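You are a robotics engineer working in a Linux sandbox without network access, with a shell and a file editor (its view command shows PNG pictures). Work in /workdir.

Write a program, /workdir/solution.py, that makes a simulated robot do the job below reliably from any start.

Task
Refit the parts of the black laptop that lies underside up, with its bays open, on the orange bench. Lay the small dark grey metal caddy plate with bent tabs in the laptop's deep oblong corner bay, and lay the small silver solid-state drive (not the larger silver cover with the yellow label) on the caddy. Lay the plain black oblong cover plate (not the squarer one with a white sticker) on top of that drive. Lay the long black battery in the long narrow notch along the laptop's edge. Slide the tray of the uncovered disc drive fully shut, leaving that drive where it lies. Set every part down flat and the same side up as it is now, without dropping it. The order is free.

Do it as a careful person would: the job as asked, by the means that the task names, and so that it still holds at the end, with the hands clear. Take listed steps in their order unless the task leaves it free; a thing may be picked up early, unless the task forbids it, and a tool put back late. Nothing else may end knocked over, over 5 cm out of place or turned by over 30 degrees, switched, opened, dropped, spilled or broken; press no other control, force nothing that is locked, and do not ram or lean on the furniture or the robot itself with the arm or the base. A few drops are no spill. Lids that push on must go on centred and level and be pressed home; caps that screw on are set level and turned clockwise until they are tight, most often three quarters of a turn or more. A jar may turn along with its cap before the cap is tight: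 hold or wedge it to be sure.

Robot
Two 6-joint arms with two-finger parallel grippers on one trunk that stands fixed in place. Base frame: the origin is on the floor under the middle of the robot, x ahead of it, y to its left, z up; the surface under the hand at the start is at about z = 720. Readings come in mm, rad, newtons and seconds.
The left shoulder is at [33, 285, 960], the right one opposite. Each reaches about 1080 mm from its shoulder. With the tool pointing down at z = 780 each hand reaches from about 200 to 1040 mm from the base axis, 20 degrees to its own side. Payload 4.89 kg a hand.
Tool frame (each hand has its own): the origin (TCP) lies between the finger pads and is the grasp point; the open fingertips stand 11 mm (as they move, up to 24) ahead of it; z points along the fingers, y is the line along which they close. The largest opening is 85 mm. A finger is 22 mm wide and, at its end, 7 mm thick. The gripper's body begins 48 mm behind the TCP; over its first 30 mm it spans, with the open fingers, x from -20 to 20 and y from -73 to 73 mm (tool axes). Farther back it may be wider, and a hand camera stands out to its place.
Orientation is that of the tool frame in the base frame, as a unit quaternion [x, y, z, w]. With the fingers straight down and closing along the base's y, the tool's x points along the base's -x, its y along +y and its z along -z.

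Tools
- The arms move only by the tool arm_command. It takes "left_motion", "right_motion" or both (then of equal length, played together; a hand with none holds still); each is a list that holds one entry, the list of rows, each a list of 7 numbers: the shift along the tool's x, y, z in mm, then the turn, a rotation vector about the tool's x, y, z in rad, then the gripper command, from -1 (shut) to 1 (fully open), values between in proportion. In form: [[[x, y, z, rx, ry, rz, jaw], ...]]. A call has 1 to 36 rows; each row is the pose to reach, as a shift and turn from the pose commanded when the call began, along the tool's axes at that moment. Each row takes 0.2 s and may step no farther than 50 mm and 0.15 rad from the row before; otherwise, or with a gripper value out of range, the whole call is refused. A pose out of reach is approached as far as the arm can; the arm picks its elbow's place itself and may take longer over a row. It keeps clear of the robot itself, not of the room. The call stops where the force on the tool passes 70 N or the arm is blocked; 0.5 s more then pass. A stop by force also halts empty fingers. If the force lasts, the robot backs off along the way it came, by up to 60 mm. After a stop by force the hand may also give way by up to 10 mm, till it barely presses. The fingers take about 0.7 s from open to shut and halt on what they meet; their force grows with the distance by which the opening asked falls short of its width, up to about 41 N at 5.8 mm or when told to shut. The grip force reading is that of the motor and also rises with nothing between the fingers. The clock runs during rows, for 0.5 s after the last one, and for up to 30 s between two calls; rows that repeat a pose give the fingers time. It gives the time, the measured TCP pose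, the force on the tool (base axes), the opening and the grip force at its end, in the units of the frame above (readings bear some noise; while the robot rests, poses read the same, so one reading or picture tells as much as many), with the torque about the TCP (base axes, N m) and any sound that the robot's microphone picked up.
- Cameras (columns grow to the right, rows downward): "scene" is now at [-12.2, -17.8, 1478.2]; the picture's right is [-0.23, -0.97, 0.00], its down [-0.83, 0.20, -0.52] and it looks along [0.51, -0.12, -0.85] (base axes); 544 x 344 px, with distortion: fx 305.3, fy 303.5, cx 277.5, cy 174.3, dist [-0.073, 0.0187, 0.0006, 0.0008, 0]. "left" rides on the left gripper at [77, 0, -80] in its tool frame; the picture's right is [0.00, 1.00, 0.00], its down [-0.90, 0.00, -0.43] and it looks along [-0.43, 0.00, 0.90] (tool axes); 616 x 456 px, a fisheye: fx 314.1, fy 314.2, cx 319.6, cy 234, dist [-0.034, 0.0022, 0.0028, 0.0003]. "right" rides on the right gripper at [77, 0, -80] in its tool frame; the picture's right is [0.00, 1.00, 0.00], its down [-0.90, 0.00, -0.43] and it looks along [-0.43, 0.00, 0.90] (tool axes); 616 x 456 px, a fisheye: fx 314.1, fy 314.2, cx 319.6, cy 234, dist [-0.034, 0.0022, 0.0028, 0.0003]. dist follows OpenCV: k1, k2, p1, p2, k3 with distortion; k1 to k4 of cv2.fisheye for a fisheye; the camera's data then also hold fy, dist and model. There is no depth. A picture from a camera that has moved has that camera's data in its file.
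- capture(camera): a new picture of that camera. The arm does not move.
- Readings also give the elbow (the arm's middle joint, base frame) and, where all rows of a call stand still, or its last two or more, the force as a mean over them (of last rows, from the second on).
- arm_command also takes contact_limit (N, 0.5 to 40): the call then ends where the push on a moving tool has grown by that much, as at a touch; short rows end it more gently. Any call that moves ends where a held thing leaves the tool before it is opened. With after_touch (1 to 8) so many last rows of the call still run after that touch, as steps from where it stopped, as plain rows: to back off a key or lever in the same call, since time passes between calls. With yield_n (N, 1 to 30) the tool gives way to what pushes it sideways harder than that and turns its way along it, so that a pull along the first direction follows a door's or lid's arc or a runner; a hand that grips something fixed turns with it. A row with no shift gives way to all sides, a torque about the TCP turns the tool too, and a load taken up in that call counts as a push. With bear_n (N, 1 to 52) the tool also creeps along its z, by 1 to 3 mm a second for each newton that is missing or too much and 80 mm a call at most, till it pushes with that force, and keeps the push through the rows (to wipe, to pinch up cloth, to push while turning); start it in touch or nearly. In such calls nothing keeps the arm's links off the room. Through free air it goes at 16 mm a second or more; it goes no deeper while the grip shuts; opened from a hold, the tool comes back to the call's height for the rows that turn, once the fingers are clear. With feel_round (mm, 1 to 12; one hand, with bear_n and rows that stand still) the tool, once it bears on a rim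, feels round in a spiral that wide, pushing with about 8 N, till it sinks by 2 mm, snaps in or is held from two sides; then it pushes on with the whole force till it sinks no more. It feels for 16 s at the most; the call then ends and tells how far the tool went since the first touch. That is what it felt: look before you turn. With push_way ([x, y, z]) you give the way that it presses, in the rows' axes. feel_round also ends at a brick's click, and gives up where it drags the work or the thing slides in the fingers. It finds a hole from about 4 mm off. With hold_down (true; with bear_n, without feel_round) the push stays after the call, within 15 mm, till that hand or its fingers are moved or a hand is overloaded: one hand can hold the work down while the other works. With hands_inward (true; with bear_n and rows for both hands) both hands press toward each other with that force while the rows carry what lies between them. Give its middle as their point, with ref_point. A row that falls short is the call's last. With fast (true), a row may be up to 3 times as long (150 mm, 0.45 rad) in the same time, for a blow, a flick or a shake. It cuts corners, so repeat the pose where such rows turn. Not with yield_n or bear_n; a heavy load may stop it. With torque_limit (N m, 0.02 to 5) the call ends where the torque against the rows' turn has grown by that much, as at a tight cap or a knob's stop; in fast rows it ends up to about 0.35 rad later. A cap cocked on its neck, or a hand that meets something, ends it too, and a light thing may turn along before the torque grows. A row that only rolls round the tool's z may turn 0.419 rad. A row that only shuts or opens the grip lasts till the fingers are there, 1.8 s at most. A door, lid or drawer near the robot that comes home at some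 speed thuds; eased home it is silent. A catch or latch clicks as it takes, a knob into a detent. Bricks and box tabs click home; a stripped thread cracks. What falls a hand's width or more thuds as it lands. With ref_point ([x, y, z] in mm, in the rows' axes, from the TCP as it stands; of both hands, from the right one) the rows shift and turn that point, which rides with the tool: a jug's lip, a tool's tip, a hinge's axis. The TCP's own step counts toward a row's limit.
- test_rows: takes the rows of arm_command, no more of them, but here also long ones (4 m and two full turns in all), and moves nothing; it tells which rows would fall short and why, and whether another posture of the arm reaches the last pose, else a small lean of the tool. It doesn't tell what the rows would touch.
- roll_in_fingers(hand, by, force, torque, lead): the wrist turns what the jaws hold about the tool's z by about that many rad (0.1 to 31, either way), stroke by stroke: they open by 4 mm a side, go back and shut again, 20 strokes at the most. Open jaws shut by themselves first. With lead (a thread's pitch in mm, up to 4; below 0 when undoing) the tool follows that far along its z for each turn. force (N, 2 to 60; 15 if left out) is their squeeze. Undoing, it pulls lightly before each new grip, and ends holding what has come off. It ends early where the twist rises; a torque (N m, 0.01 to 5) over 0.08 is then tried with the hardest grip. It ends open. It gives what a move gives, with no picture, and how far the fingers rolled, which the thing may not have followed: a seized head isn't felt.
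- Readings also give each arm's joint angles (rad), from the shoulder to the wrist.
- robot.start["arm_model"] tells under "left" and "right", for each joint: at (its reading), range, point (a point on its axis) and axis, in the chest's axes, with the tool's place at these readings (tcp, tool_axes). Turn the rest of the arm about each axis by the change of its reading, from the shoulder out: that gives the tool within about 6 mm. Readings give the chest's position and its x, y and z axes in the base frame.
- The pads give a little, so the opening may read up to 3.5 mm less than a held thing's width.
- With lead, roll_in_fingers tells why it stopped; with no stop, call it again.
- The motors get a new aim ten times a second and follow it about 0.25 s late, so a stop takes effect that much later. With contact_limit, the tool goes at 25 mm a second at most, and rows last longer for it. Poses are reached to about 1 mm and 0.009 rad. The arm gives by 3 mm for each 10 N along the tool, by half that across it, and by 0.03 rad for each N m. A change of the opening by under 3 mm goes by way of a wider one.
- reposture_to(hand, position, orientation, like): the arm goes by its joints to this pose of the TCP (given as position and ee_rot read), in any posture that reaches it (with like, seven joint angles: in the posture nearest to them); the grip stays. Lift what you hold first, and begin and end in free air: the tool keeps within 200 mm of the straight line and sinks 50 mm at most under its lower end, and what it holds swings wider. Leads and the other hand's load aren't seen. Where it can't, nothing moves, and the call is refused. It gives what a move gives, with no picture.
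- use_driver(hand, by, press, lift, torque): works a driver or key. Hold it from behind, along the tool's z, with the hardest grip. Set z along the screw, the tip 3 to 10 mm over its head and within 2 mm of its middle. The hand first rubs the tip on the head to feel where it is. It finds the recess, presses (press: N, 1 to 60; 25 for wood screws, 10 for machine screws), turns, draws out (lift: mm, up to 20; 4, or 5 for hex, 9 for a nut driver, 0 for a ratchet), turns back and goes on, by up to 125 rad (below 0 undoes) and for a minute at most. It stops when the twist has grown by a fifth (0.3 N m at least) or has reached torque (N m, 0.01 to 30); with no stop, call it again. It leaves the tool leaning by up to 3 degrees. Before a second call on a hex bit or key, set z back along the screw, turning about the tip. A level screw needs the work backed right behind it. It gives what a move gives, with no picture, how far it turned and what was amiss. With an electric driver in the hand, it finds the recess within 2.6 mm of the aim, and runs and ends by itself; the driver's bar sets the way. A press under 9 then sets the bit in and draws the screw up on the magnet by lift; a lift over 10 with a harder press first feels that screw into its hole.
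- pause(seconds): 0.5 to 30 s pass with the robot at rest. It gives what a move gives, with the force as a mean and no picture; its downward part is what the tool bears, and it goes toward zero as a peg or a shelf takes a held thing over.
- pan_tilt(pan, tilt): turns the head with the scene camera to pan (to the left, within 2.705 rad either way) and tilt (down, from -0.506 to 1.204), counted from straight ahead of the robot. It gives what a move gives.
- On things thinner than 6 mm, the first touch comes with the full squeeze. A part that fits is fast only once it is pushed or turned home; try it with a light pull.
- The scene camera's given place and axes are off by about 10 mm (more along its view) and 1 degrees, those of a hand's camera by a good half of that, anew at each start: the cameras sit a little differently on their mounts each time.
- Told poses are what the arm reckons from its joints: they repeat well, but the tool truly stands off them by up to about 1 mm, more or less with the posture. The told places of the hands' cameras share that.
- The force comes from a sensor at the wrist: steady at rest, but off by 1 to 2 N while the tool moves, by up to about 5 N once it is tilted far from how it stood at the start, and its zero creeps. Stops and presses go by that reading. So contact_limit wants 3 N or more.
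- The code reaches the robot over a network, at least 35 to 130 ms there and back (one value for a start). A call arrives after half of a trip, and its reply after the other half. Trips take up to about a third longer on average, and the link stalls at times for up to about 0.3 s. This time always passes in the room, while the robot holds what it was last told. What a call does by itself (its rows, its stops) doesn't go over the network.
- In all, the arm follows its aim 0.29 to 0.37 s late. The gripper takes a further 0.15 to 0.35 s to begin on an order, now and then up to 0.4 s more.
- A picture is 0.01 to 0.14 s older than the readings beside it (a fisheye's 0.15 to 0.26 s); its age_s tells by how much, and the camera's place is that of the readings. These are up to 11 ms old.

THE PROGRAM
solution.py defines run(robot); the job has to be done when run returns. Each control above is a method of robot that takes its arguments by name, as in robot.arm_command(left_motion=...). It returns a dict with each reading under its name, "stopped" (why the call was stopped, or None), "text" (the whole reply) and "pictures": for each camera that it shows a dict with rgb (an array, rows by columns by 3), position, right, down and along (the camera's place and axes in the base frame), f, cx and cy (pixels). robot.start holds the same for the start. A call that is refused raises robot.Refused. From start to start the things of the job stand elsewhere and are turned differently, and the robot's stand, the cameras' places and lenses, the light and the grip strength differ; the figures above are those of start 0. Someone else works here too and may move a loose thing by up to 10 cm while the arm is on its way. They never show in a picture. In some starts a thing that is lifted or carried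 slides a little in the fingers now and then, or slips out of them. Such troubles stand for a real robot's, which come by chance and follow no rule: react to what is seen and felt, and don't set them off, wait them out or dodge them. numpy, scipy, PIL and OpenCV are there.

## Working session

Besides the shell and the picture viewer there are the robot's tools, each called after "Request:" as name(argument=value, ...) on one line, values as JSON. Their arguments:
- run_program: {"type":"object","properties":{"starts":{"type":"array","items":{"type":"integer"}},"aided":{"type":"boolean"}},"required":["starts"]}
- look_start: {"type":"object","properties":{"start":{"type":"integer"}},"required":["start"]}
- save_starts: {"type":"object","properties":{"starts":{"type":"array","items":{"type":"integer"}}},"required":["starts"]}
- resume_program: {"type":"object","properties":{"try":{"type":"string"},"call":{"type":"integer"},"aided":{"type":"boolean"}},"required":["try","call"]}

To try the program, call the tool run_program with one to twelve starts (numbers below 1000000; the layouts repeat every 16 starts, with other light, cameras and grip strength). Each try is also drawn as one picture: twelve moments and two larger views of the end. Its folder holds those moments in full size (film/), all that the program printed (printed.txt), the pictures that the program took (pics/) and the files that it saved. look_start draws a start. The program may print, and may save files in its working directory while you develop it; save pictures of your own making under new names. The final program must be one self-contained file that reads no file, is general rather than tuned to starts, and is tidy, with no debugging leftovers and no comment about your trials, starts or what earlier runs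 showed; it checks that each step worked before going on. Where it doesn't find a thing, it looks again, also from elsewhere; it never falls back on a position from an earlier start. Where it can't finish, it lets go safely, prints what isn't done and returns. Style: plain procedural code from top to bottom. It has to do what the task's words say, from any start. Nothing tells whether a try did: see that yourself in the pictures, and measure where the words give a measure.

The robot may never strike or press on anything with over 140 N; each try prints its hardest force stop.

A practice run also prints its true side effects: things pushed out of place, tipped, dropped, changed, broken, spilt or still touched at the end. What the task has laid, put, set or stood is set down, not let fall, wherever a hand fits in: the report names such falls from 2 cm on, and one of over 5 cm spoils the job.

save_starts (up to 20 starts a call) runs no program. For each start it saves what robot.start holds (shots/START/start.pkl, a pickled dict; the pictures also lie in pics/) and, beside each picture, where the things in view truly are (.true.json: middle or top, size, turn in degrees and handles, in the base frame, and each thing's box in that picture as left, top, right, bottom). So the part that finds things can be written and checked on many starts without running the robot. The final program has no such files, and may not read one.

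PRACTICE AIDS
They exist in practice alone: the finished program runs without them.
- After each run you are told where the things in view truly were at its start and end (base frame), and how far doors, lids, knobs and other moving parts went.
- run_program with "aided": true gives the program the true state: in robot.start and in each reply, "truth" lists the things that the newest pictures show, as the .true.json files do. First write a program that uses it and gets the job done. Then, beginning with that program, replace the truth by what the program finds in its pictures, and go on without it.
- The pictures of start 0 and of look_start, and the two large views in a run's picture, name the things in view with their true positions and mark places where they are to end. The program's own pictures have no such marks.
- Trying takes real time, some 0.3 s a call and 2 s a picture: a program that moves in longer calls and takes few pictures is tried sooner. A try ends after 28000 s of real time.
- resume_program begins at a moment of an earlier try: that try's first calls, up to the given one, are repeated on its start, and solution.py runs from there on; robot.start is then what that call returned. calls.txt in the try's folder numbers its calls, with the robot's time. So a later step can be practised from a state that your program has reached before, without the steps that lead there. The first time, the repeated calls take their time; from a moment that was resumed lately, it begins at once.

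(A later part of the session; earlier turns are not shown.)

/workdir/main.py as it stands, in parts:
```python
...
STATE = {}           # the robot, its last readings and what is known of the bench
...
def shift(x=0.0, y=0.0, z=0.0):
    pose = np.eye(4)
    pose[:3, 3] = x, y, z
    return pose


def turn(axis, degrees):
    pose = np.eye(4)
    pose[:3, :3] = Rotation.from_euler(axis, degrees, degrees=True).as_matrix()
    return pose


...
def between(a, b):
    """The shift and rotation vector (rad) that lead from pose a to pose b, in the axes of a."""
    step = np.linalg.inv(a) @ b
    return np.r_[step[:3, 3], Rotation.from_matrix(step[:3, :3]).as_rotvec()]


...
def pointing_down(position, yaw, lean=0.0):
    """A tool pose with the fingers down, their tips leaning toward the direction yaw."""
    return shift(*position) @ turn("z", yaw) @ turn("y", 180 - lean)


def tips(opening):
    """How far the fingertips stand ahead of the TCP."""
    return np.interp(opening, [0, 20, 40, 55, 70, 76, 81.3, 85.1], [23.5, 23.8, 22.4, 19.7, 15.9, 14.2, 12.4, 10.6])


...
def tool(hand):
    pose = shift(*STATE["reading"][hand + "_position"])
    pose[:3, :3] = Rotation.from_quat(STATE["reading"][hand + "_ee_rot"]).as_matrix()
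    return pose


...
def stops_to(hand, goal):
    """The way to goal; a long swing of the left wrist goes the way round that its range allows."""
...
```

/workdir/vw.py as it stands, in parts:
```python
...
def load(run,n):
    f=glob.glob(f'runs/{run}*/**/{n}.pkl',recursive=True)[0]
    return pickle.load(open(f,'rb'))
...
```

```bash
cd /workdir; cat dbg.py; cat ed.py; cat d2.py; ls runs; cat runs/010_start31/log.txt | cut -c1-260 | head -120
```

```text
# ================================================================ development only
import pickle as _pk, time as _tm
np.set_printoptions(precision=1, suppress=True, linewidth=200)
_N = dict(calls=0, snaps=0, known={}, depth=0)
_NAMES = ('disk caddy', 'solid-state drive', 'service cover', 'laptop battery', 'disc drive', 'opened laptop', 'disc tray')
_LOG = []
def _log(*a):
    _LOG.append(' '.join(map(str, (_N['calls'], STATE.get('reading', {}).get('time_s'), *a))))
    open('log.txt', 'w').write('\n'.join(_LOG) + '\n')
def _P(p): return np.r_[p[:3, 3], heading(p), tilt(p)]
class _Spy:
    def __init__(s, robot): s.robot = robot; s.start = robot.start; s.Refused = robot.Refused
    def __getattr__(s, n):
        def f(**kw):
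            r = getattr(s.robot, n)(**kw); _N['calls'] += 1
            for t in r.get('truth') or []:
                if t['name'] in _NAMES:
                    k = (t['centre'], t.get('yaw'), t.get('tilt'), t.get('now'))
                    if _N['known'].get(t['name']) != k:
                        h = (np.linalg.inv(tool('left') if 'left_position' not in r else shift(*r['left_position']) @ nudge([0, 0, 0, *Rotation.from_quat(r['left_ee_rot']).as_rotvec()])) @ [*t['centre'], 1])[:3]
                        _log('      T', t['name'], *k, 'inhand', h)
                    _N['known'][t['name']] = k
            if n == 'arm_command':
                h = 'left' if 'left_motion' in kw else 'right'
                if r.get('stopped') or 'contact_limit' in kw:
                    _log('   touch', h, r[h + '_position'], r[h + '_force'], r[h + '_opening'], (r['stopped'] or '-')[:50])
                for line in r['text'].split('\n'):
                    if 'short' in line or 'sound' in line or 'heard' in line: _log('   TEXT', line[:200])
            return r
        return f
def _wrap(name, show):
    f = globals()[name]
    def g(*a, **k):
        _N['depth'] += 1
        try: r = f(*a, **k)
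        except Trouble as e:
            _log(name, 'TROUBLE', e); raise
        finally: _N['depth'] -= 1
        s = show(r, *a, **k)
        if s is not None: _log(name, *s)
        return r
    globals()[name] = g
def _snap(r):
    _N['snaps'] += 1
    _pk.dump(dict(pic={k: v for k, v in r.items() if k not in ('light', 'image')}, mount=MOUNT.copy(), laptop=STATE['laptop'], known=dict(_N['known'])), open('v%03d.pkl' % _N['snaps'], 'wb'))
    return ('v%03d' % _N['snaps'], tool('left')[:3, 3], round(wrist_yaw(tool('left'))))
_wrap('snap', _snap)
_wrap('locate', lambda r, v, t, c, rad, *a: (t['name'], rad, _P(r[0]), round(r[1], 2)) if rad < 200 or r[1] > 0.55 else None)
_bo = best_of
def best_of(fits):
    r = _bo(fits); _N['sure'] = round(r[1], 2); return r
_ft = fit
def fit(*a, **k):
    r = _ft(*a, **k); _N['fit'] = round(r[1], 2); return r
def _six(x): return np.r_[x[:3], np.degrees(x[3:])]
_wrap('measure_laptop', lambda r: (_P(STATE['laptop']), _six(MOUNT), _N['fit']))
_wrap('follow_laptop', lambda r, *a: (_six(between(STATE['laptop'], r)), _N['fit']))
_wrap('hover_over', lambda r, p: (p['name'], _P(r[0]), _N['fit'], 'lean', round(180 - tilt(r[1]))))
_wrap('pick', lambda r, p: (p['name'], r[:3, 3], gap()))
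_wrap('see_in_hand', lambda r, p, h: ('change', _six(between(h, r[0])), _N['sure'], gap(), 'off', _six(between(home_of(p, STATE['laptop'], tool('left') @ r[0]), tool('left') @ r[0]))))
_wrap('feel_top', lambda r, h, s: (h, round(r, 1), 'rel', round(r - s[2, 3], 1)))
_wrap('settled', lambda r, p: (p['name'], r))
_wrap('lower', lambda r, p, h: (p['name'],))
_wrap('see_tray', lambda r: (_P(r[0]), round(r[1], 2), _N['sure']))
_run = run
def run(robot):
    t = _tm.time()
    _run(_Spy(robot))
    print('robot time', STATE['reading']['time_s'], 'calls', _N['calls'], 'real', round(_tm.time() - t))
class Ed:
    def __init__(s,f='main.py'): s.f=f; s.s=open(f).read()
    def rep(s,a,b):
        assert s.s.count(a)==1,(s.s.count(a),a); s.s=s.s.replace(a,b)
    def fn(s,name,text):
        i=s.s.index('def %s('%name); j=s.s.find('\n\n\n',i); j=len(s.s)-1 if j<0 else j
        s.s=s.s[:i]+text.strip('\n')+s.s[j:]
    def save(s):
        open(s.f,'w').write(s.s); open('solution.py','w').write(s.s+open('dbg.py').read())
import pickle,glob,cv2,numpy as np
import main
from main import *
np.set_printoptions(precision=2,suppress=True,linewidth=170)
STATE.update(placed=[])
def V(run,n):
    f=glob.glob(f'runs/{run}*/v{n:03d}.pkl')[0]; d=pickle.load(open(f,'rb')); p=d['pic']
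    v=make_view(p,p['tool'],p['opening']); MOUNT[:]=d['mount']; STATE['laptop']=d['laptop']; v['known']=d['known']; v['name']=f"{f.split('/')[1]} {n}"; v['mount']=d['mount']; v['laptop']=d['laptop']; return v
CAL=pickle.load(open('cal.pkl','rb'))
def O(s,n):
    d=pickle.load(open(f'runs/006_start{s}/{n}.pkl','rb')); r=d['r']; T=shift(*r['left_position']); T[:3,:3]=Rotation.from_quat(r['left_ee_rot']).as_matrix()
    v=make_view(d['pic'],T,r['left_opening']); v['truth']={t['name']:t for t in d['truth'] or []}; v['name']=f'{s} {n}'; MOUNT[:]=CAL[s][0]; STATE['laptop']=CAL[s][1]; v['mount']=CAL[s][0]; v['laptop']=CAL[s][1]; return v
def gam(im,g=0.6): return (255*(np.clip(im,0,255)/255.)**g).astype(np.uint8)
def overlay(v,items,sc=1.0,mask=None,reach=2,g=0.6,crop=None):
    MOUNT[:]=v['mount']
    im=cv2.resize(gam(v['rgb'][...,::-1],g),None,fx=sc,fy=sc,interpolation=cv2.INTER_CUBIC)
    mask=clear_mask(v) if mask is None else mask
    cs,_=cv2.findContours(cv2.resize(mask,None,fx=sc,fy=sc),cv2.RETR_LIST,cv2.CHAIN_APPROX_NONE); cv2.drawContours(im,cs,-1,(255,128,0),1)
    for th,pose in items:
        m=match_edges(v,th,pose,reach,mask); p=project(v,apply(pose,m['point']))
        for q,o,w,vis in zip(p,m['offset'],m['weight'],m['visible']):
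            if vis: cv2.circle(im,tuple((((q+0.5)*sc-0.5)*8).astype(int)),10,(0,255,0) if w>0 and abs(o)<1 else (0,0,255),-1,cv2.LINE_AA,3)
    if crop: x,y,w,h=(np.array(crop)*sc).astype(int); im=im[y:y+h,x:x+w].copy()
    cv2.putText(im,v.get('name',''),(5,20),0,0.6,(0,255,255),2); return im
def montage(ims,c=2,fn='v/a.png'):
    ims=list(ims)
    while len(ims)%c: ims.append(ims[0]*0)
    cv2.imwrite(fn,np.vstack([np.hstack(ims[i:i+c]) for i in range(0,len(ims),c)]))
def P(p): return np.r_[p[:3,3],heading(p),tilt(p)]
def six(x): return np.r_[x[:3],np.degrees(x[3:])]
def pose(x,y,z,h): return shift(x,y,z)@turn('z',h)
def parts(view,thing,pose,mask=None):
    mask=clear_mask(view) if mask is None else mask
    match = match_edges(view, thing, pose, 4, mask)
    good = np.minimum(2 * match["weight"], 1) * np.exp(-(match["offset"] / np.maximum(0.8,0.4*match["zoom"])) ** 4)
    side = np.round(np.arctan2(thing["out"][:, 1], thing["out"][:, 0]) / (np.pi / 2)).astype(int) % 4
    s=(np.bincount(side, good) + 1) / (np.bincount(side, match["visible"]) + 2)
    a=agreement(view,thing,pose,mask)
    return np.r_[a,s,a/np.prod(s)**0.25]
def rect(v,pose,x0,x1,y0,y1,z=0,res=6,g=0.6):
    MOUNT[:]=v['mount']
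    x,y=np.meshgrid(np.arange(x0,x1,1/res),np.arange(y1,y0,-1/res))
    im=gam(sample(v['rgb'],project(v,apply(pose,np.dstack([x,y,0*x+z]))),cv2.INTER_CUBIC)[...,::-1],g).copy()
    for t in range(int(np.ceil(x0/10))*10,x1,10):
        cv2.line(im,(int((t-x0)*res),0),(int((t-x0)*res),8),(0,255,255),1); cv2.putText(im,str(t),(int((t-x0)*res)-10,20),0,0.35,(0,255,255),1)
    for t in range(int(np.ceil(y0/10))*10,y1,10):
        cv2.line(im,(0,int((y1-t)*res)),(8,int((y1-t)*res)),(0,255,255),1); cv2.putText(im,str(t),(10,int((y1-t)*res)+4),0,0.35,(0,255,255),1)
    return im
002_start0
003_start0
004_start1
005_start1
006_start16
006_start17
006_start18
006_start19
006_start20
006_start21
006_start22
006_start23
007_start18
008_start24
009_start25
009_start28
009_start31
010_start31
010_start32
010_start33
010_start34
010_start35
010_start36
1 0.0       T disk caddy [268.0, 274.0, 720.0] -177.0 4 None inhand [346.3 -29.  327.5]
1 0.0       T solid-state drive [948.0, 83.0, 747.0] -103.0 6 None inhand [-334.5 -217.2  301.1]
1 0.0       T laptop battery [454.0, -20.0, 730.0] -85.0 0 None inhand [ 159.1 -322.2  316.7]
1 0.0       T service cover [375.0, -284.0, 721.0] -121.0 0 None inhand [ 237.1 -586.6  324.5]
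1 0.0       T disc tray [653.0, 189.0, 756.0] None None 60.0 inhand [ -39.1 -112.3  291.9]
3 2.3       T disc drive [660.0, 110.0, 758.0] -85.0 0 None inhand [-332.8  -30.2  159.2]
4 4.9 snap v001 [384.7 171.2 997.7] -6
7 7.9 snap v002 [ 386.8 -162.4  997.5] -30
11 10.3 snap v003 [ 580.6 -179.4  988.2] -16
13 10.3       T opened laptop [696.0, 31.0, 740.0] -85.0 0 None inhand [-57.3 -28.4 251.1]
14 13.0 snap v004 [704.2  59.4 997.4] 1
18 15.1 snap v005 [827.1  32.9 988. ] 6
21 18.0 snap v006 [634.7 294.  998. ] 19
21 18.0 locate laptop 240 [644.5 -83.6 751.7  94.2   0.7] 0.86
21 18.0 locate laptop 240 [643.7 -80.8 749.1  94.3   0.9] 0.88
24 41.4 snap v007 [697.5  77.8 978.9] -86
24 41.4 locate laptop 130 [630.8 -78.7 751.5  94.3   0.2] 0.84
24 41.4 locate laptop 130 [623.7 -67.7 775.9  93.3   2. ] 0.35
27 49.7 snap v008 [648.   23.  975.3] 4
27 49.7 locate laptop 30 [644.8 -81.  750.   94.3   0.8] 0.86
30 54.0 snap v009 [673.8  11.1 861.3] 94
30 54.0 locate laptop 30 [645.4 -72.2 749.8  94.2   0.5] 0.91
34 59.5 snap v010 [715.7  47.9 833.7] 5
34 59.5 locate laptop 30 [637.8 -72.  750.2  94.    0.5] 0.87
37 63.7 snap v011 [689.3  80.3 862.1] -86
37 63.7 locate laptop 30 [640.  -74.2 750.7  95.1   0.5] 0.87
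41 67.6 snap v012 [639.  -59.6 805.6] -86
41 67.6 locate laptop 30 [640.1 -74.4 750.6  95.1   0.4] 0.87
46 77.3    touch left [721.1, -77.2, 780.0] [0.1, 0.4, 0.1] 0.0 -
47 80.1    touch left [720.9, -76.6, 776.7] [0.1, 0.1, 1.0] 0.0 stopped in row 7 (left hand): the force on the too
47 82.1 feel_top left 753.2 rel 3.1
47 82.1 measure_laptop [640.7 -74.5 753.2  95.5   0. ] [ 5.8 -1.4 -4.1  0.5  0.4 -1.1] 0.38
47 82.1 locate disc tray 240 [655.1 175.2 747.8  97.1   8.8] 0.65
47 82.1 locate disc tray 240 [655.  171.  762.2  96.    1.7] 0.91
47 82.1 locate disc tray 240 [654.5 169.4 763.5  95.9   1.2] 0.91
47 82.1 locate disc tray 240 [658.  168.1 751.5  96.2   5.2] 0.6
47 82.1 locate disc tray 240 [656.1 171.2 763.   95.9   0.7] 0.91
52 98.6 snap v013 [652.8 198.1 888. ] -84
52 98.6 locate disc tray 130 [640.7 170.2 737.2  95.7   3.4] 0.43
52 98.6 locate disc tray 130 [655.1 170.7 763.9  95.9   0.7] 0.91
52 98.6 see_tray [660.3 110.8 764.3  95.4   0. ] 60.27 0.88
59 115.2    touch right [665.5, 55.3, 787.0] [0.4, -0.2, 0.7] 0.0 -
60 117.9    touch right [665.1, 55.1, 781.5] [0.7, 0.2, 0.8] 0.0 stopped in row 10 (right hand): the force on the t
60 120.5 feel_top right 759.5 rel 0.5
62 121.8    touch left [646.5, 255.6, 781.3] [0.2, 0.6, 0.0] 0.0 -
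63 126.0       T disc tray [658.0, 133.0, 756.0] None None 3.7 inhand [ -0.4 -61.9  24.4]
63 126.0    touch left [651.7, 194.6, 780.3] [-0.4, 0.4, -0.4] 0.0 -
64 132.1       T disc tray [658.0, 128.0, 756.0] None None 0.0 inhand [  0.6 -63.2  25. ]
64 132.1       T disc drive [660.0, 109.0, 758.0] -85.0 0 None inhand [  0.4 -82.3  23.1]
64 132.1    touch left [652.5, 191.0, 780.9] [0.1, 0.1, -0.5] 0.0 stopped in row 13 (left hand): the force on the to
66 136.9       T disc tray [659.0, 128.0, 756.0] None None 0.0 inhand [ -0.  -71.   94.6]
72 150.2 snap v014 [652.5 197.3 889.4] -84
72 150.2 locate disc tray 130 [664.5  93.6 741.5  97.2  10.1] 0.5
72 150.2 locate disc tray 130 [660.9 109.8 763.2  96.6   0.7] 0.91
72 150.2 see_tray [660.6 109.9 764.4  95.7   0. ] 0.47 0.82
73 153.1 locate battery 240 [453.7 -18.7 740.7 -84.3   0.7] 0.89
73 153.1 locate battery 240 [450.  -14.3 752.6 -83.3   4.3] 0.68
73 153.1 locate battery 240 [451.9 -18.7 741.4 -84.7   0.8] 0.93
73 153.1 locate battery 240 [449.  -19.7 750.6 -83.5   3. ] 0.71
73 153.1 locate battery 240 [450.5 -18.6 737.6 -84.6   0.9] 0.89
76 165.6 snap v015 [452.8   1.1 884.7] -85
76 165.6 locate battery 130 [452.3 -18.8 741.1 -84.6   0.5] 0.9
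76 165.6 locate battery 130 [452.3 -18.7 742.1 -84.6   1.3] 0.91
81 172.3 snap v016 [452.5 -18.7 783.5] -84
81 172.3 hover_over battery [452.3 -19.1 740.8 -84.5   0.1] 0.87 lean 0
84 175.4    touch left [452.6, -18.8, 755.3] [0.4, 0.1, -0.1] 49.2 stopped in row 18 (left hand): the force on the to
86 180.8       T laptop battery [455.0, -20.0, 730.0] -85.0 0 None inhand [-1.2  2.4 27.5]
87 182.7       T laptop battery [455.0, -20.0, 738.0] -85.0 1 None inhand [-1.1  2.8 27.7]
87 184.6 pick battery [-0.1 -0.1 16.7] 41.5
88 184.6       T laptop battery [456.0, -20.0, 776.0] -85.0 1 None inhand [-1.4  3.2 27.1]
89 186.1 snap v017 [452.6 -18.9 803.1] -84
89 186.1 see_in_hand change [0.4 1.2 0.8 0.4 0.1 0.2] 0.87 41.5 off [ -45.7  340.1   31.1    0.3   -0.7 -179.8]
90 186.1       T laptop battery [465.0, -53.0, 775.0] 5.0 1 None inhand [-0.3  1.9 27.7]
91 190.2       T laptop battery [474.0, -91.0, 774.0] 95.0 1 None inhand [ 0.3  3.6 27.6]
92 193.9 snap v018 [477.6 -90.4 801.6] 95
92 193.9 see_in_hand change [ 0.5 -0.7 -0.1  0.2 -0.1  0. ] 0.78 41.5 off [-117.8  323.4   29.5    0.4    0.    -0.2]
93 193.9       T laptop battery [638.0, -75.0, 784.0] 95.0 0 None inhand [-0.3  3.3 27.4]
94 196.7 snap v019 [641.  -75.1 811.4] 96
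94 196.7 see_in_hand change [ 0.7 -0.   0.6 -0.4  0.4  0. ] 0.75 41.5 off [-117.4  159.1   39.9   -0.6    0.3    0.3]
95 196.7       T laptop battery [786.0, 57.0, 785.0] 95.0 1 None inhand [-0.1  2.9 27.7]
96 199.7 snap v020 [788.9  56.8 812.7] 96
96 199.7 see_in_hand change [ 0.   0.5 -0.3  0.2 -0.2 -0.2] 0.86 41.5 off [-0.1 -0.  40.9  0.1 -0.4  0.1]
96 199.7 follow_laptop [-0.8  0.9 -0.5 -0.1  0.1 -0.1] 0.8
97 199.7       T laptop battery [785.0, 55.0, 766.0] 95.0 1 None inhand [ 0.3  3.  27.8]
98 201.7       T laptop battery [785.0, 56.0, 767.0] 95.0 0 None inhand [ 0.3  3.1 27.5]
99 203.1       T laptop battery [785.0, 56.0, 754.0] 95.0 0 None inhand [-0.2  3.6 27.2]
99 203.1    touch left [788.4, 56.0, 781.2] [-0.1, 0.0, -3.3] 41.5 -
100 207.6       T laptop battery [785.0, 56.0, 745.0] 95.0 0 None inhand [ 0.1  2.9 27.3]
100 207.6    touch left [787.7, 56.1, 772.3] [-0.2, 0.5, -1.8] 41.5 stopped in row 15 (left hand): the force on the to
101 211.2 snap v021 [787.7  56.1 772.3] 95
101 211.2 see_in_hand change [-0.7 -0.4  0.3 -0.  -0.   0. ] 0.71 41.5 off [-1.4  0.7  0.8 -0.3 -0.2 -0. ]
101 211.2 follow_laptop [-1.1  0.9 -0.2  0.   0.   0. ] 0.92
103 215.5 lower battery
112 227.4 snap v022 [782.6 114.3 846.9] -84
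112 227.4 follow_laptop [ 0.7  0.8 -0.1  0.  -0.  -0.2] 0.74
116 235.3    touch left [787.5, 58.9, 785.6] [-0.3, 0.3, 0.0] 0.0 -
117 238.0    touch left [787.2, 59.2, 779.4] [-0.5, -0.1, 0.4] 0.0 stopped in row 11 (left hand): the force on the to
117 240.8 feel_top left 755.9 rel -0.0
117 240.8 settled battery True
119 243.8 locate caddy 240 [268.2 275.2 724.  -87.    3.8] 0.91
119 243.8 locate caddy 240 [269.3 273.4 732.4 -86.7   8.6] 0.76
124 258.9 snap v023 [267.7 279.5 833.1] -87
124 258.9 locate caddy 130 [268.2 275.4 723.9 -87.2   3.8] 0.83
124 258.9 locate caddy 130 [207.2 281.6 753.1  93.4   7.7] 0.43
137 263.8    TEXT left hand out of reach, approached as far as the arm can: row 2 (row 2: the arm would meet the robot's body; short by 1.0 mm and 0.105 rad)
138 264.9    TEXT left hand out of reach, approached as far as the arm can: row 1 (row 1: the arm would meet the robot's body; short by 18.0 mm and 0.122 rad)
139 265.8 snap v024 [267.7 279.8 835.7] -87
139 265.8 hover_over caddy [268.1 275.3 723.7 -87.2   3.8] 0.89 lean 29
140 265.8    TEXT left hand out of reach, approached as far as the arm can: row 1 (row 1: the arm would meet the robot's body; short by 10.0 mm and 0.052 rad)
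141 266.9    TEXT left hand out of reach, approached as far as the arm can: row 1 (row 1: the arm would meet the robot's body; short by 10.0 mm and 0.052 rad)
141 267.8 pick TROUBLE the hand fell short of its goal
148 274.8 snap v025 [268.8 279.4 832.9] -87
148 274.8 locate caddy 130 [268.4 277.  724.3 -87.    4.4] 0.69
148 274.8 locate caddy 130 [264.2 289.9 747.3 -86.9   3.3] 0.44
161 279.8    TEXT left hand out of reach, approached as far as the arm can: row 2 (row 2: the arm would meet the robot's body; short by 1.0 mm and 0.087 rad)
162 280.9    TEXT left hand out of reach, approached as far as the arm can: row 1 (row 1: the arm would meet the robot's body; short by 19.0 mm and 0.122 rad)
163 281.9 snap v026 [268.  281.1 835.6] -87
163 281.9 hover_over caddy [268.2 277.1 724.2 -86.9   4.7] 0.72 lean 32
164 281.9    TEXT left hand out of reach, approached as far as the arm can: row 1 (row 1: the arm would meet the robot's body; short by 10.0 mm and 0.052 rad)
165 282.9    TEXT left hand out of reach, approached as far as the arm can: row 1 (row 1: the arm would meet the robot's body; short by 10.0 mm and 0.052 rad)
```

```bash
cd /workdir; sed -n 292,445p main.py
```

```text
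        hidden_by = [*hidden_by, *((part, pose @ shift(*part["home"])) for part in STATE["placed"])]
    masks = [clear_mask(view, hidden_by) for view in views]
    prior = pose
    for reach in reaches:
        matches = [match_edges(view, thing, pose, reach, mask) for view, mask in zip(views, masks)]
        pose = solve(matches, pose, prior, slack, reach / 2.5)
    return pose, min(agreement(view, thing, pose, mask) for view, mask in zip(views, masks))


def best_of(fits):
    return max(fits, key=lambda pair: pair[1])


def candidates(view, thing, centre, radius, yaws, cell):
    """The likeliest level poses of a thing within radius of centre, by matching its edges and its
    colour in the picture as seen from straight above, with pixels of size cell."""
    half = int(np.linalg.norm(corners_of(thing["box"])[:, :2], axis=1).max() / cell) + 6
    span = np.arange(-int(radius / cell) - half, int(radius / cell) + half + 1) * cell
    x, y = np.meshgrid(span, span)
    pixels = project(view, np.dstack([x, y, 0 * x]) + centre)
    clear = cv2.erode(sample(clear_mask(view), pixels, cv2.INTER_NEAREST), np.ones((3, 3)))
    top = sample(view["image"], pixels)
    gx, gy = (cv2.Sobel(np.sqrt(top + 4), -1, k, 1 - k) for k in (1, 0))
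    power = np.sum(gx ** 2 + gy ** 2, 2) + 20
    maps = np.dstack([np.sum(gx ** 2 - gy ** 2, 2) / power, np.sum(2 * gx * gy, 2) / power, likeness(top, thing["tone"]) - 0.5])
    maps = cv2.GaussianBlur((maps * clear[..., None]).astype(np.float32), (0, 0), 0.8)
    x0, x1, y0, y1 = thing["box"][:4]
    grid = np.dstack(np.meshgrid(*[np.arange(-half, half + 1) * cell] * 2))
    best = np.full((len(span) - 2 * half,) * 2, -1.0)
    best_yaw = np.zeros_like(best)
    for yaw in yaws:
        spin = turn("z", yaw)[:2, :2]
        template = np.zeros((2 * half + 1, 2 * half + 1, 3), np.float32)
        column, row = np.round(thing["point"][:, :2] @ spin.T / cell).astype(int).T + half
        double = 2 * (np.arctan2(thing["out"][:, 1], thing["out"][:, 0]) + math.radians(yaw))
        np.add.at(template, (row, column), np.c_[np.cos(double), np.sin(double), 0 * double] / len(double))
        u, v = np.moveaxis(grid @ spin, 2, 0)
        outside = np.maximum.reduce([x0 - u, u - x1, y0 - v, v - y1])
        body, surround = outside < -2, (outside > 2) & (outside < 10)
        template[..., 2] = body / body.sum() - 0.6 * surround / surround.sum()
        score = cv2.matchTemplate(maps, template, cv2.TM_CCORR)
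        best_yaw[score > best] = yaw
        best = np.maximum(best, score)
    poses = []
    for _ in range(4):
        row, column = np.unravel_index(np.argmax(best), best.shape)
        poses.append(shift(span[column + half], span[row + half]) @ shift(*centre) @ turn("z", best_yaw[row, column]))
        cv2.circle(best, (int(column), int(row)), 5, -1.0, -1)
    return poses


def locate(view, thing, centre, radius, yaws=range(0, 360, 4), slack=(5, 5, 5, 4, 4, 3)):
    """Search a picture for a thing within radius of centre. Gives its pose and the agreement."""
    poses = candidates(view, thing, np.array(centre, float), radius, yaws, 1.5 + radius / 200)
    if "home" in thing:     # the parts' outlines look much the same from either end
        poses += [pose @ turn("z", 180) for pose in poses]
    return best_of(fit([view], thing, pose, slack) for pose in poses)


# ---------------------------------------------------------------- moving

def tool(hand):
    pose = shift(*STATE["reading"][hand + "_position"])
    pose[:3, :3] = Rotation.from_quat(STATE["reading"][hand + "_ee_rot"]).as_matrix()
    return pose


def gap():
    return STATE["reading"]["left_opening"]


def outward(position):
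    """The direction in which the left arm stretches to a place; its wrist turns best about this yaw."""
    x, y = np.subtract(position[:2], STATE["arm_base"])
    return math.degrees(math.atan2(y, x))


def wrist_yaw(pose):
    return wrap(math.degrees(math.atan2(-pose[0, 1], pose[1, 1])), outward(pose[:3, 3]) + 10)


def stops_to(hand, goal):
    """The way to goal; a long swing of the left wrist goes the way round that its range allows."""
    start = tool(hand)
    swing = wrist_yaw(goal) - wrist_yaw(start)
    if hand == "right" or abs(swing) < 150:
        return [goal]
    return [shift(*(start[:3, 3] + goal[:3, 3]) / 2) @ turn("z", swing / 2) @ shift(*-start[:3, 3]) @ start, goal]


def reachable(goal):
    rows = [[*map(float, between(tool("left"), stop)), 1.0] for stop in stops_to("left", goal)]
    return "short" not in STATE["robot"].test_rows(left_motion=[rows])["text"]


def rows_for(way, step):
    return math.ceil(max(np.linalg.norm(way[:3]) / step, np.linalg.norm(way[3:]) / 0.13, 1))


def drive_to(hand, goal, step, **options):
    """Go straight to goal in rows of step mm at most. Gives why the hand stopped early, or None."""
    start = tool(hand)
    way = between(start, goal)
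    legs = math.ceil(rows_for(way, step) / 32)
    for leg in range(1, legs + 1):
        rest = between(tool(hand), start @ nudge(way * leg / legs))
        count = rows_for(rest, step)
        rows = [[*map(float, rest * min(k / count, 1)), STATE["jaw"][hand]] for k in range(1, min(count + 2, 36) + 1)]
        STATE["reading"] = STATE["robot"].arm_command(**{hand + "_motion": [rows]}, **options)
        if STATE["reading"]["stopped"]:
            return STATE["reading"]["stopped"]
    return None


def move(hand, goal, step=42.0, exact=False):
    """Move through free air; an exact move ends with a correction."""
    for stop in stops_to(hand, goal) + [goal] * exact:
        stopped = drive_to(hand, stop, step)
        if stopped and "left the tool" in stopped and STATE["jaw"][hand] > -1:
            stopped = drive_to(hand, stop, step)    # open fingers that spring back read as a loss
        if stopped:
            raise Trouble(stopped)
    if exact and np.linalg.norm(between(tool(hand), goal)[:3]) > 2:
        raise Trouble("the hand fell short of its goal")


def touch(hand, goal, step=0.8, force=3):
    """Creep toward goal. Tells whether something was met on the way."""
    return drive_to(hand, goal, step, contact_limit=force) is not None


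def set_jaw(hand, opening):
    jaw = float(np.clip(2 * opening / WIDE - 1, -1, 1))
    if jaw != STATE["jaw"][hand]:
        STATE["jaw"][hand] = jaw
        STATE["reading"] = STATE["robot"].arm_command(**{hand + "_motion": [[[0.0] * 6 + [jaw]] * 4]})


def rise(hand, z):
    if tool(hand)[2, 3] < z - 3:
        move(hand, at_height(tool(hand), z), step=25)


def travel(hand, goal, opening):
    """Take an empty hand to goal at a height that clears what lies on the bench."""
    safe = STATE["bench"] + 115
    rise(hand, safe)
    set_jaw(hand, opening)
    move(hand, at_height(goal, max(goal[2, 3], safe)))
    if goal[2, 3] < safe:
        move(hand, goal, step=25)


def feel_top(hand, spot):
```

```bash
cd /workdir; cat kin.py; ls runs/010_start31 runs/010_start31/film | head -80; tail -30 runs/010_start31/calls.txt | cut -c1-200; sed -n 118,142p runs/010_start31/calls.txt | cut -c1-250
```

```text
import numpy as np,pickle
from scipy.spatial.transform import Rotation as Rot
from lib0 import rz,ry,rx,DOWN,campose
s0=pickle.load(open('shots/0/start.pkl','rb'))
def fk(h,q,s=s0):
    m=s['arm_model'][h]; R=np.eye(3); t=np.zeros(3); J=[]
    for a,p,q0,qq in zip(m['axis'],m['point'],m['at'],q):
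        a=np.array(a);p=np.array(p)
        J.append((R@a,R@p+t))
        r=Rot.from_rotvec(a*(qq-q0)).as_matrix()
        t=t+R@(p-r@p); R=R@r
    return R@m['tcp']+t+[0,0,960], R@np.array(m['tool_axes']).T, J
def ik(h,p,R,q=None,s=s0):
    q=np.array(s['arm_model'][h]['at'] if q is None else q,float)
    rg=np.array(s['arm_model'][h]['range'])
    for it in range(150):
        P,Q,J=fk(h,q,s)
        e=np.r_[(p-P)/300,Rot.from_matrix(R@Q.T).as_rotvec()]
        if np.abs(e).max()<1e-4: break
        A=np.array([np.r_[np.cross(a,P-[0,0,960]-o)/300,a] for a,o in J]).T
        dq=A.T@np.linalg.solve(A@A.T+1e-3*np.eye(6),e)
        q=np.clip(q+dq*min(1,0.3/np.abs(dq).max()),rg[:,0],rg[:,1])
    return q,np.abs(e).max()<2e-3
if __name__=='__main__':
    for P in ([948,83,750],[998,133,750],[948,33,750],[898,33,750]):
        for lean in (0,6,10,15,20,25,30):
            q,ok=ik('left',np.array(P),rz(-13)@ry(-lean)@DOWN); print(P,lean,ok,q.round(2))
    for h in ('left','right'):
      for P in ([783,56,735],[833,106,735],[733,6,735]):
        for yaw in (95,-85):
          q,ok=ik(h,np.array(P),rz(yaw)@DOWN); print(h,P,yaw,ok,q.round(2))
runs/010_start31:
calls.txt
film
film.png
log.txt
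pics
printed.txt
solution.py
v001.pkl
v002.pkl
v003.pkl
v004.pkl
v005.pkl
v006.pkl
v007.pkl
v008.pkl
v009.pkl
v010.pkl
v011.pkl
v012.pkl
v013.pkl
v014.pkl
v015.pkl
v016.pkl
v017.pkl
v018.pkl
v019.pkl
v020.pkl
v021.pkl
v022.pkl
v023.pkl
v024.pkl
v025.pkl
v026.pkl
v027.pkl
v028.pkl
v029.pkl
v030.pkl
v031.pkl
v032.pkl
v033.pkl

runs/010_start31/film:
00_0s.png
01_15s.png
02_54s.png
03_72s.png
04_99s.png
05_121s.png
06_140s.png
07_172s.png
08_208s.png
09_251s.png
10_302s.png
11_350s.png
215 329.4 s arm_command
216 329.5 s capture
217 330.5 s arm_command
218 331.4 s arm_command
219 332.7 s arm_command
220 334.0 s arm_command
221 334.1 s test_rows
222 335.6 s arm_command
223 337.1 s arm_command
224 338.4 s arm_command
225 338.6 s capture
226 339.9 s test_rows
227 340.0 s test_rows
228 340.0 s test_rows
229 340.1 s test_rows
230 340.2 s test_rows
231 340.3 s test_rows
232 340.4 s test_rows
233 340.4 s test_rows
234 340.5 s test_rows
235 340.6 s test_rows
236 341.9 s arm_command
237 343.4 s arm_command
238 344.5 s arm_command
239 345.4 s arm_command
240 345.5 s capture
241 346.5 s arm_command
242 347.4 s arm_command
243 348.8 s arm_command
244 350.1 s arm_command
118 242.5 s arm_command
119 243.8 s arm_command
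120 251.2 s test_rows
121 253.7 s arm_command
122 257.6 s arm_command
123 258.9 s arm_command
124 259.0 s capture
125 260.3 s test_rows
126 260.4 s test_rows
127 260.4 s test_rows
128 260.5 s test_rows
129 260.6 s test_rows
130 260.7 s test_rows
131 260.7 s test_rows
132 260.8 s test_rows
133 260.9 s test_rows
134 260.9 s test_rows
135 262.3 s arm_command
136 263.8 s arm_command
137 264.9 s arm_command
138 265.8 s arm_command
139 265.9 s capture
140 266.9 s arm_command
141 267.8 s arm_command
142 269.1 s arm_command
```

View /workdir/runs/010_start31/film.png

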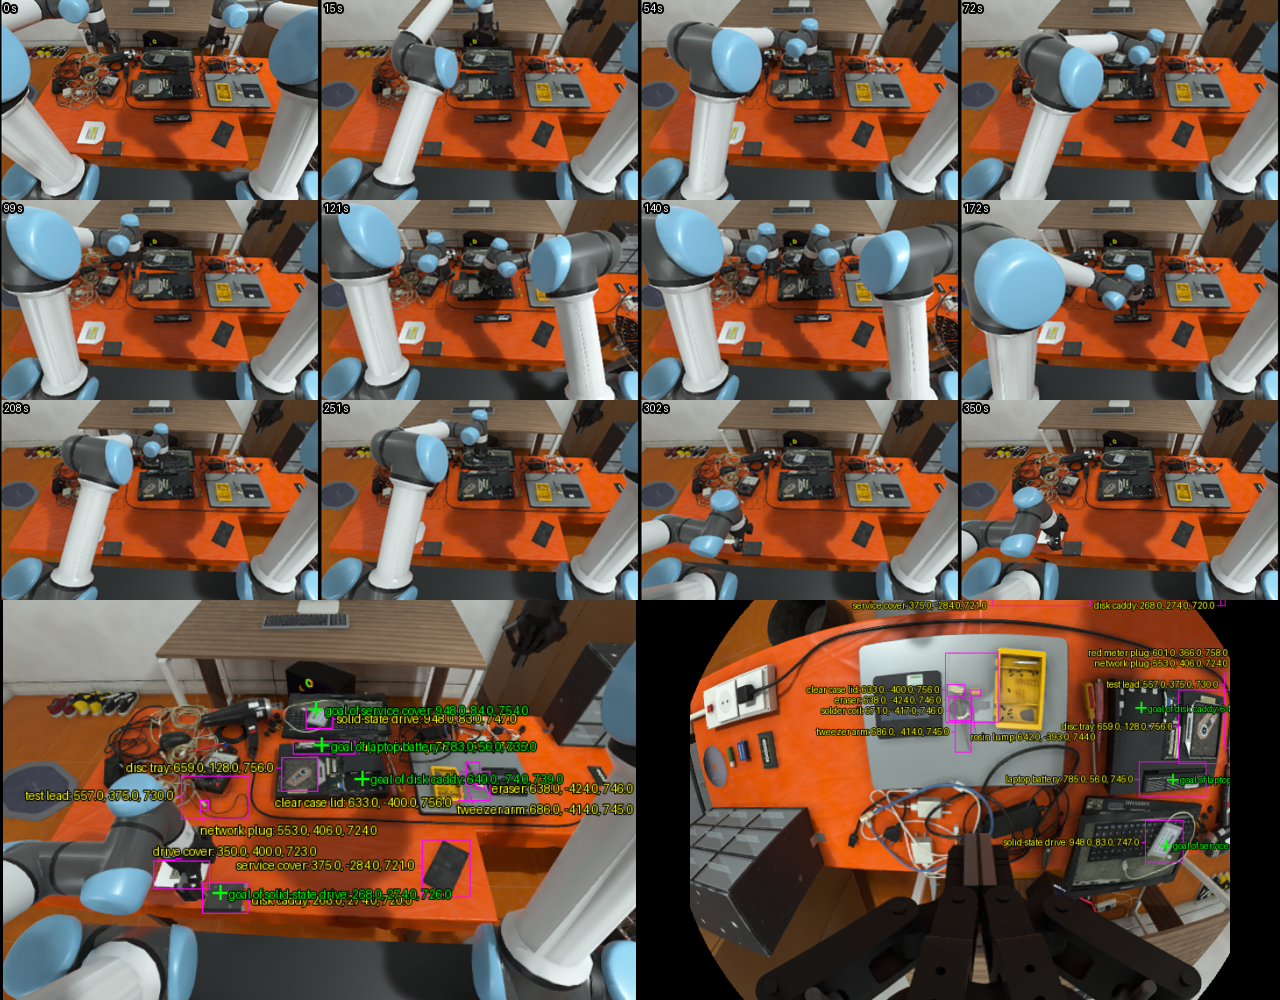

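```bash
cd /workdir; cat > probe.py <<'EOF'

def run(robot):
    start = robot.start
    STATE.update(robot=robot, reading=start, jaw=dict(left=1.0, right=1.0), bench=720.0, laptop=None, arm_base=(60,420), survey=[], seen={}, placed=[])
    print(start['left_joint angles'] if 'left_joint angles' in start else list(start), start['left_elbow'])
    pose = shift(268,275,724) @ turn('z',-87)
    def t(goal):
        rows = [[*map(float, between(tool("left"), stop)), 1.0] for stop in stops_to("left", goal)]
        return robot.test_rows(left_motion=[rows])["text"]
    for flip in (0,180):
        for lean in (-30,-20,-12,-6,0,10,20):
            g = pose @ pointing_down((0,0,-5.5), flip, lean) @ shift(z=-tips(74))
            print(flip, lean, t(g).replace('\n',' | ')[:330])
    out=[]
    for x in (240,260,280,300,320,340):
        line=''
        for y in range(180,400,20):
            g = pointing_down((x,y,734), -87)
            line += '.' if 'short' not in t(g) else 'X'
        print(x,line)
EOF
cat main.py probe.py > solution.py
```

```text
(no output)
```

Request:
resume_program(try="010_start31", call=124, aided=true)

```text
start 31: the program ran to its end; ended at 265 s after 80 calls; force stops 0; side effects: none; picture: runs/011_start31/film.png
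truly, at the start (base frame, mm): disk caddy middle [268.0, 274.0, 720.0], turned -177.0 degrees; laptop disk bay top [640.0, -74.0, 739.0], turned -85.0 degrees; solid-state drive middle [948.0, 83.0, 747.0], turned -103.0 degrees; laptop battery middle [454.0, -20.0, 730.0], turned -85.0 degrees; laptop battery bay top [783.0, 56.0, 735.0], turned -85.0 degrees; service cover middle [375.0, -284.0, 721.0], turned -121.0 degrees; disc tray middle [653.0, 189.0, 756.0], slid to 60.0 (shut 0.0, open 95.0); prying pick middle [679.0, -306.0, 745.0], turned -91.0 degrees; flat screwdriver middle [715.0, -171.0, 729.0], turned 11.0 degrees; mains tester middle [672.0, -161.0, 727.0], turned 5.0 degrees; screw case middle [635.0, -319.0, 750.0], turned -91.0 degrees; driver bit middle [590.0, -312.0, 747.0], turned -87.0 degrees; barrel plug middle [829.0, -234.0, 726.0], turned -163.0 degrees; red meter plug middle [601.0, 366.0, 758.0], turned -102.0 degrees; zero knob middle [654.0, 358.0, 755.0], turned to -0.0 degrees (shut -90.0, open 90.0); hair dryer cord middle [543.0, -203.0, 726.0]
truly, at the end (base frame, mm): disk caddy middle [268.0, 274.0, 720.0], turned -177.0 degrees; laptop disk bay top [640.0, -74.0, 739.0], turned -85.0 degrees; solid-state drive middle [948.0, 83.0, 747.0], turned -103.0 degrees; laptop battery middle [785.0, 56.0, 745.0], turned 95.0 degrees; laptop battery bay top [783.0, 56.0, 735.0], turned -85.0 degrees; service cover middle [375.0, -284.0, 721.0], turned -121.0 degrees; disc tray middle [659.0, 128.0, 756.0], slid to 0.0 (shut 0.0, open 95.0); drive cover middle [350.0, 400.0, 723.0], turned -90.0 degrees; test lead middle [557.0, 375.0, 730.0]; network plug middle [553.0, 406.0, 724.0], turned -137.0 degrees; red meter plug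 middle [601.0, 366.0, 758.0], turned -102.0 degrees; clear case lid middle [633.0, -400.0, 756.0], turned to 180.0 degrees (shut 0.0, open 180.0); tweezer arm middle [686.0, -414.0, 745.0], turned to -0.0 degrees (shut 0.0, open 3.0); solder coil middle [671.0, -417.0, 746.0], turned -90.0 degrees; eraser middle [638.0, -424.0, 746.0], turned -111.0 degrees; rosin lump middle [642.0, -393.0, 744.0], turned -90.0 degrees
truly, parts that move: disc tray slides from 0 (shut) to 95 (open) mm: 60 at the start, 0 to 60 on the way, 0 at the end; zero knob turns from -90 (shut) to 90 (open) degrees: -0 at the start, -0 to -0 on the way, -0 at the end; laser sled slides from 0 (shut) to 16 (open) mm: 0 at the start, 0 to 0 on the way, 0 at the end; range dial turns from 0 (shut) to 330 (open) degrees: -0 at the start, -0 to -0 on the way, -0 at the end; drive spindle turns from 0 (shut) to 360 (open) degrees: -0 at the start, -0 to -0 on the way, -0 at the end; clear case lid turns from 0 (shut) to 180 (open) degrees: 180 at the start, 180 to 180 on the way, 180 at the end; tweezer arm turns from 0 (shut) to 3 (open) degrees: -0 at the start, -0 to -0 on the way, -0 at the end; near memory clip turns from 0 (shut) to 4 (open) degrees: 0 at the start, 0 to 0 on the way, 0 at the end
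[0.129, -0.342, 0.0, 2.726, 2.374, 1.658, -1.382] [-81.9, 431.1, 1360.1]
0 -30 every row is in reach
0 -20 every row is in reach
0 -12 every row is in reach
0 -6 left hand would fall short: row 1 (row 1: the arm would meet the robot's body; short by 58.0 mm and 0.0 rad; no clear posture reaches the last pose from here; it does with the tool turned by [-0.017, 0.262, 0.035] rad about the base axes)
0 0 left hand would fall short: row 1 (row 1: the arm would meet the robot's body; short by 72.0 mm and 0.07 rad; no clear posture reaches the last pose from here; it does with the tool turned by [-0.017, 0.262, 0.0] rad about the base axes)
0 10 left hand would fall short: row 1 (row 1: the arm would meet the robot's body; short by 81.0 mm and 0.209 rad; another posture of the arm reaches the last pose)
0 20 left hand would fall short: row 1 (row 1: the arm would meet the robot's body; short by 85.0 mm and 0.384 rad; another posture of the arm reaches the last pose)
180 -30 left hand would fall short: row 2 (row 2: the arm would meet the robot's body; short by 45.0 mm and 1.449 rad; another posture of the arm reaches the last pose)
180 -20 left hand would fall short: row 2 (row 2: the arm would meet the robot's body; short by 46.0 mm and 1.449 rad; another posture of the arm reaches the last pose)
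180 -12 left hand would fall short: row 2 (row 2: the arm would meet the robot's body; short by 46.0 mm and 1.449 rad; another posture of the arm reaches the last pose)
180 -6 left hand would fall short: row 2 (row 2: the arm would meet the robot's body; short by 46.0 mm and 1.431 rad; another posture of the arm reaches the last pose)
180 0 left hand would fall short: row 2 (row 2: the arm would meet the robot's body; short by 46.0 mm and 1.449 rad; no clear posture reaches the last pose from here; it does with the tool turned by [0.017, -0.262, 0.0] rad about the base axes)
180 10 left hand would fall short: row 2 (row 2: the arm would meet the robot's body; short by 46.0 mm and 1.466 rad; another posture of the arm reaches the last pose)
180 20 left hand would fall short: row 2 (row 2: the arm would meet the robot's body; short by 46.0 mm and 1.501 rad; another posture of the arm reaches the last pose)
240 ..XXXXXXXXX
260 ...XXXXXXXX
280 ....XXXXXXX
300 .....XXXXXX
320 .......XXXX
340 .........XX
```

```bash
cd /workdir; python3 - <<'EOF'
import json,glob,pickle,numpy as np
for s in range(16):
    T={}
    for f in glob.glob(f'shots/{s}/**/*.true.json',recursive=True):
        d=json.load(open(f))
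        for t in (d if isinstance(d,list) else d.get('things',d.get('truth',[]))): T[t['name']]=t
    st=pickle.load(open(f'shots/{s}/start.pkl','rb'))
    print(s,' | '.join(f"{n[:5]} {T[n]['centre']} {T[n].get('yaw')} t{T[n].get('tilt')}" if n in T else n[:5]+' -' for n in ('disk caddy','solid-state drive','service cover','laptop battery','opened laptop')), np.round(st['arm_model']['left']['point'][0]))
EOF
for s in 32 33 34 35 36; do echo == $s; cat runs/010_start$s/printed.txt; done
```

```text
0 disk  [266.0, 9.0, 720.0] 3.0 t4 | solid [948.0, 83.0, 747.0] -103.0 t6 | servi [344.0, -287.0, 721.0] 160.0 t0 | lapto [416.0, -76.0, 730.0] 98.0 t0 | opene - [ 60. 420.   0.]
1 disk  [274.0, 15.0, 723.0] -127.0 t0 | solid [898.0, 33.0, 747.0] -103.0 t6 | servi [375.0, -348.0, 721.0] -60.0 t0 | lapto [380.0, -63.0, 730.0] -90.0 t0 | opene - [ 60. 420.   0.]
2 disk  [350.0, 262.0, 723.0] -89.0 t0 | solid [948.0, 83.0, 747.0] -103.0 t6 | servi [286.0, -199.0, 721.0] 152.0 t0 | lapto [399.0, -225.0, 730.0] -93.0 t0 | opene - [ 60. 420.   0.]
3 disk  [311.0, 162.0, 723.0] 142.0 t0 | solid [948.0, 33.0, 747.0] -103.0 t6 | servi [309.0, -298.0, 721.0] 102.0 t0 | lapto [382.0, -120.0, 730.0] -176.0 t0 | opene - [ 60. 420.   0.]
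4 disk  [276.0, 124.0, 723.0] 5.0 t0 | solid [898.0, 83.0, 747.0] -103.0 t6 | servi [345.0, -319.0, 721.0] 86.0 t0 | lapto [366.0, -146.0, 730.0] -49.0 t0 | opene - [ 60. 420.   0.]
5 disk  [375.0, 67.0, 723.0] -32.0 t0 | solid [948.0, 83.0, 747.0] -103.0 t6 | servi [406.0, -286.0, 721.0] 96.0 t0 | lapto [334.0, -99.0, 730.0] -159.0 t0 | opene - [ 60. 420.   0.]
6 disk  [311.0, 77.0, 723.0] 152.0 t0 | solid [948.0, 83.0, 747.0] -103.0 t6 | servi [434.0, -315.0, 721.0] -149.0 t0 | lapto [448.0, -27.0, 730.0] 104.0 t0 | opene - [ 60. 420.   0.]
7 disk  [375.0, 216.0, 723.0] -58.0 t0 | solid [898.0, 83.0, 747.0] -103.0 t6 | servi [347.0, -267.0, 721.0] 1.0 t0 | lapto [346.0, -93.0, 730.0] -166.0 t0 | opene - [ 60. 420.   0.]
8 disk  [280.0, 64.0, 723.0] -73.0 t0 | solid [948.0, 83.0, 747.0] -103.0 t6 | servi [436.0, -313.0, 721.0] 158.0 t0 | lapto [426.0, 7.0, 730.0] -81.0 t0 | opene - [ 60. 420.   0.]
9 disk  [316.0, 269.0, 723.0] -15.0 t0 | solid [948.0, 83.0, 747.0] -103.0 t6 | servi [369.0, -281.0, 721.0] 132.0 t0 | lapto [329.0, -24.0, 730.0] 132.0 t0 | opene - [ 60. 420.   0.]
10 disk  [403.0, 255.0, 723.0] 141.0 t0 | solid [948.0, 83.0, 747.0] -103.0 t6 | servi [331.0, -308.0, 721.0] 65.0 t0 | lapto [355.0, -72.0, 730.0] -45.0 t0 | opene - [ 60. 420.   0.]
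11 disk  [351.0, 143.0, 723.0] -55.0 t0 | solid [948.0, 33.0, 747.0] -103.0 t6 | servi [381.0, -306.0, 721.0] 86.0 t0 | lapto [399.0, -166.0, 730.0] -129.0 t0 | opene - [ 60. 420.   0.]
12 disk  [441.0, 214.0, 723.0] 11.0 t0 | solid [998.0, 133.0, 747.0] -103.0 t6 | servi [355.0, -281.0, 721.0] 112.0 t0 | lapto [452.0, 13.0, 730.0] -50.0 t0 | opene - [ 60. 420.   0.]
13 disk  [346.0, 213.0, 723.0] 70.0 t0 | solid [998.0, 133.0, 747.0] -103.0 t6 | servi [350.0, -269.0, 721.0] -21.0 t0 | lapto [457.0, -101.0, 730.0] -40.0 t0 | opene - [ 60. 420.   0.]
14 disk  [335.0, 131.0, 723.0] 20.0 t0 | solid [948.0, 83.0, 747.0] -103.0 t6 | servi [297.0, -296.0, 721.0] 178.0 t0 | lapto [453.0, -89.0, 730.0] -95.0 t0 | opene - [ 60. 420.   0.]
15 disk  [268.0, 274.0, 720.0] -177.0 t4 | solid [948.0, 83.0, 747.0] -103.0 t6 | servi [375.0, -284.0, 721.0] -121.0 t0 | lapto [454.0, -20.0, 730.0] -85.0 t0 | opene - [ 60. 420.   0.]
== 32
Trouble: the cover plate doesn't go in
All parts are in place and the tray is shut.
robot time 498.7 calls 267 real 507
== 33
All parts are in place and the tray is shut.
robot time 474.6 calls 243 real 479
== 34
All parts are in place and the tray is shut.
robot time 556.7 calls 290 real 539
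== 35
All parts are in place and the tray is shut.
robot time 462.4 calls 243 real 485
== 36
All parts are in place and the tray is shut.
robot time 495.6 calls 250 real 474
```

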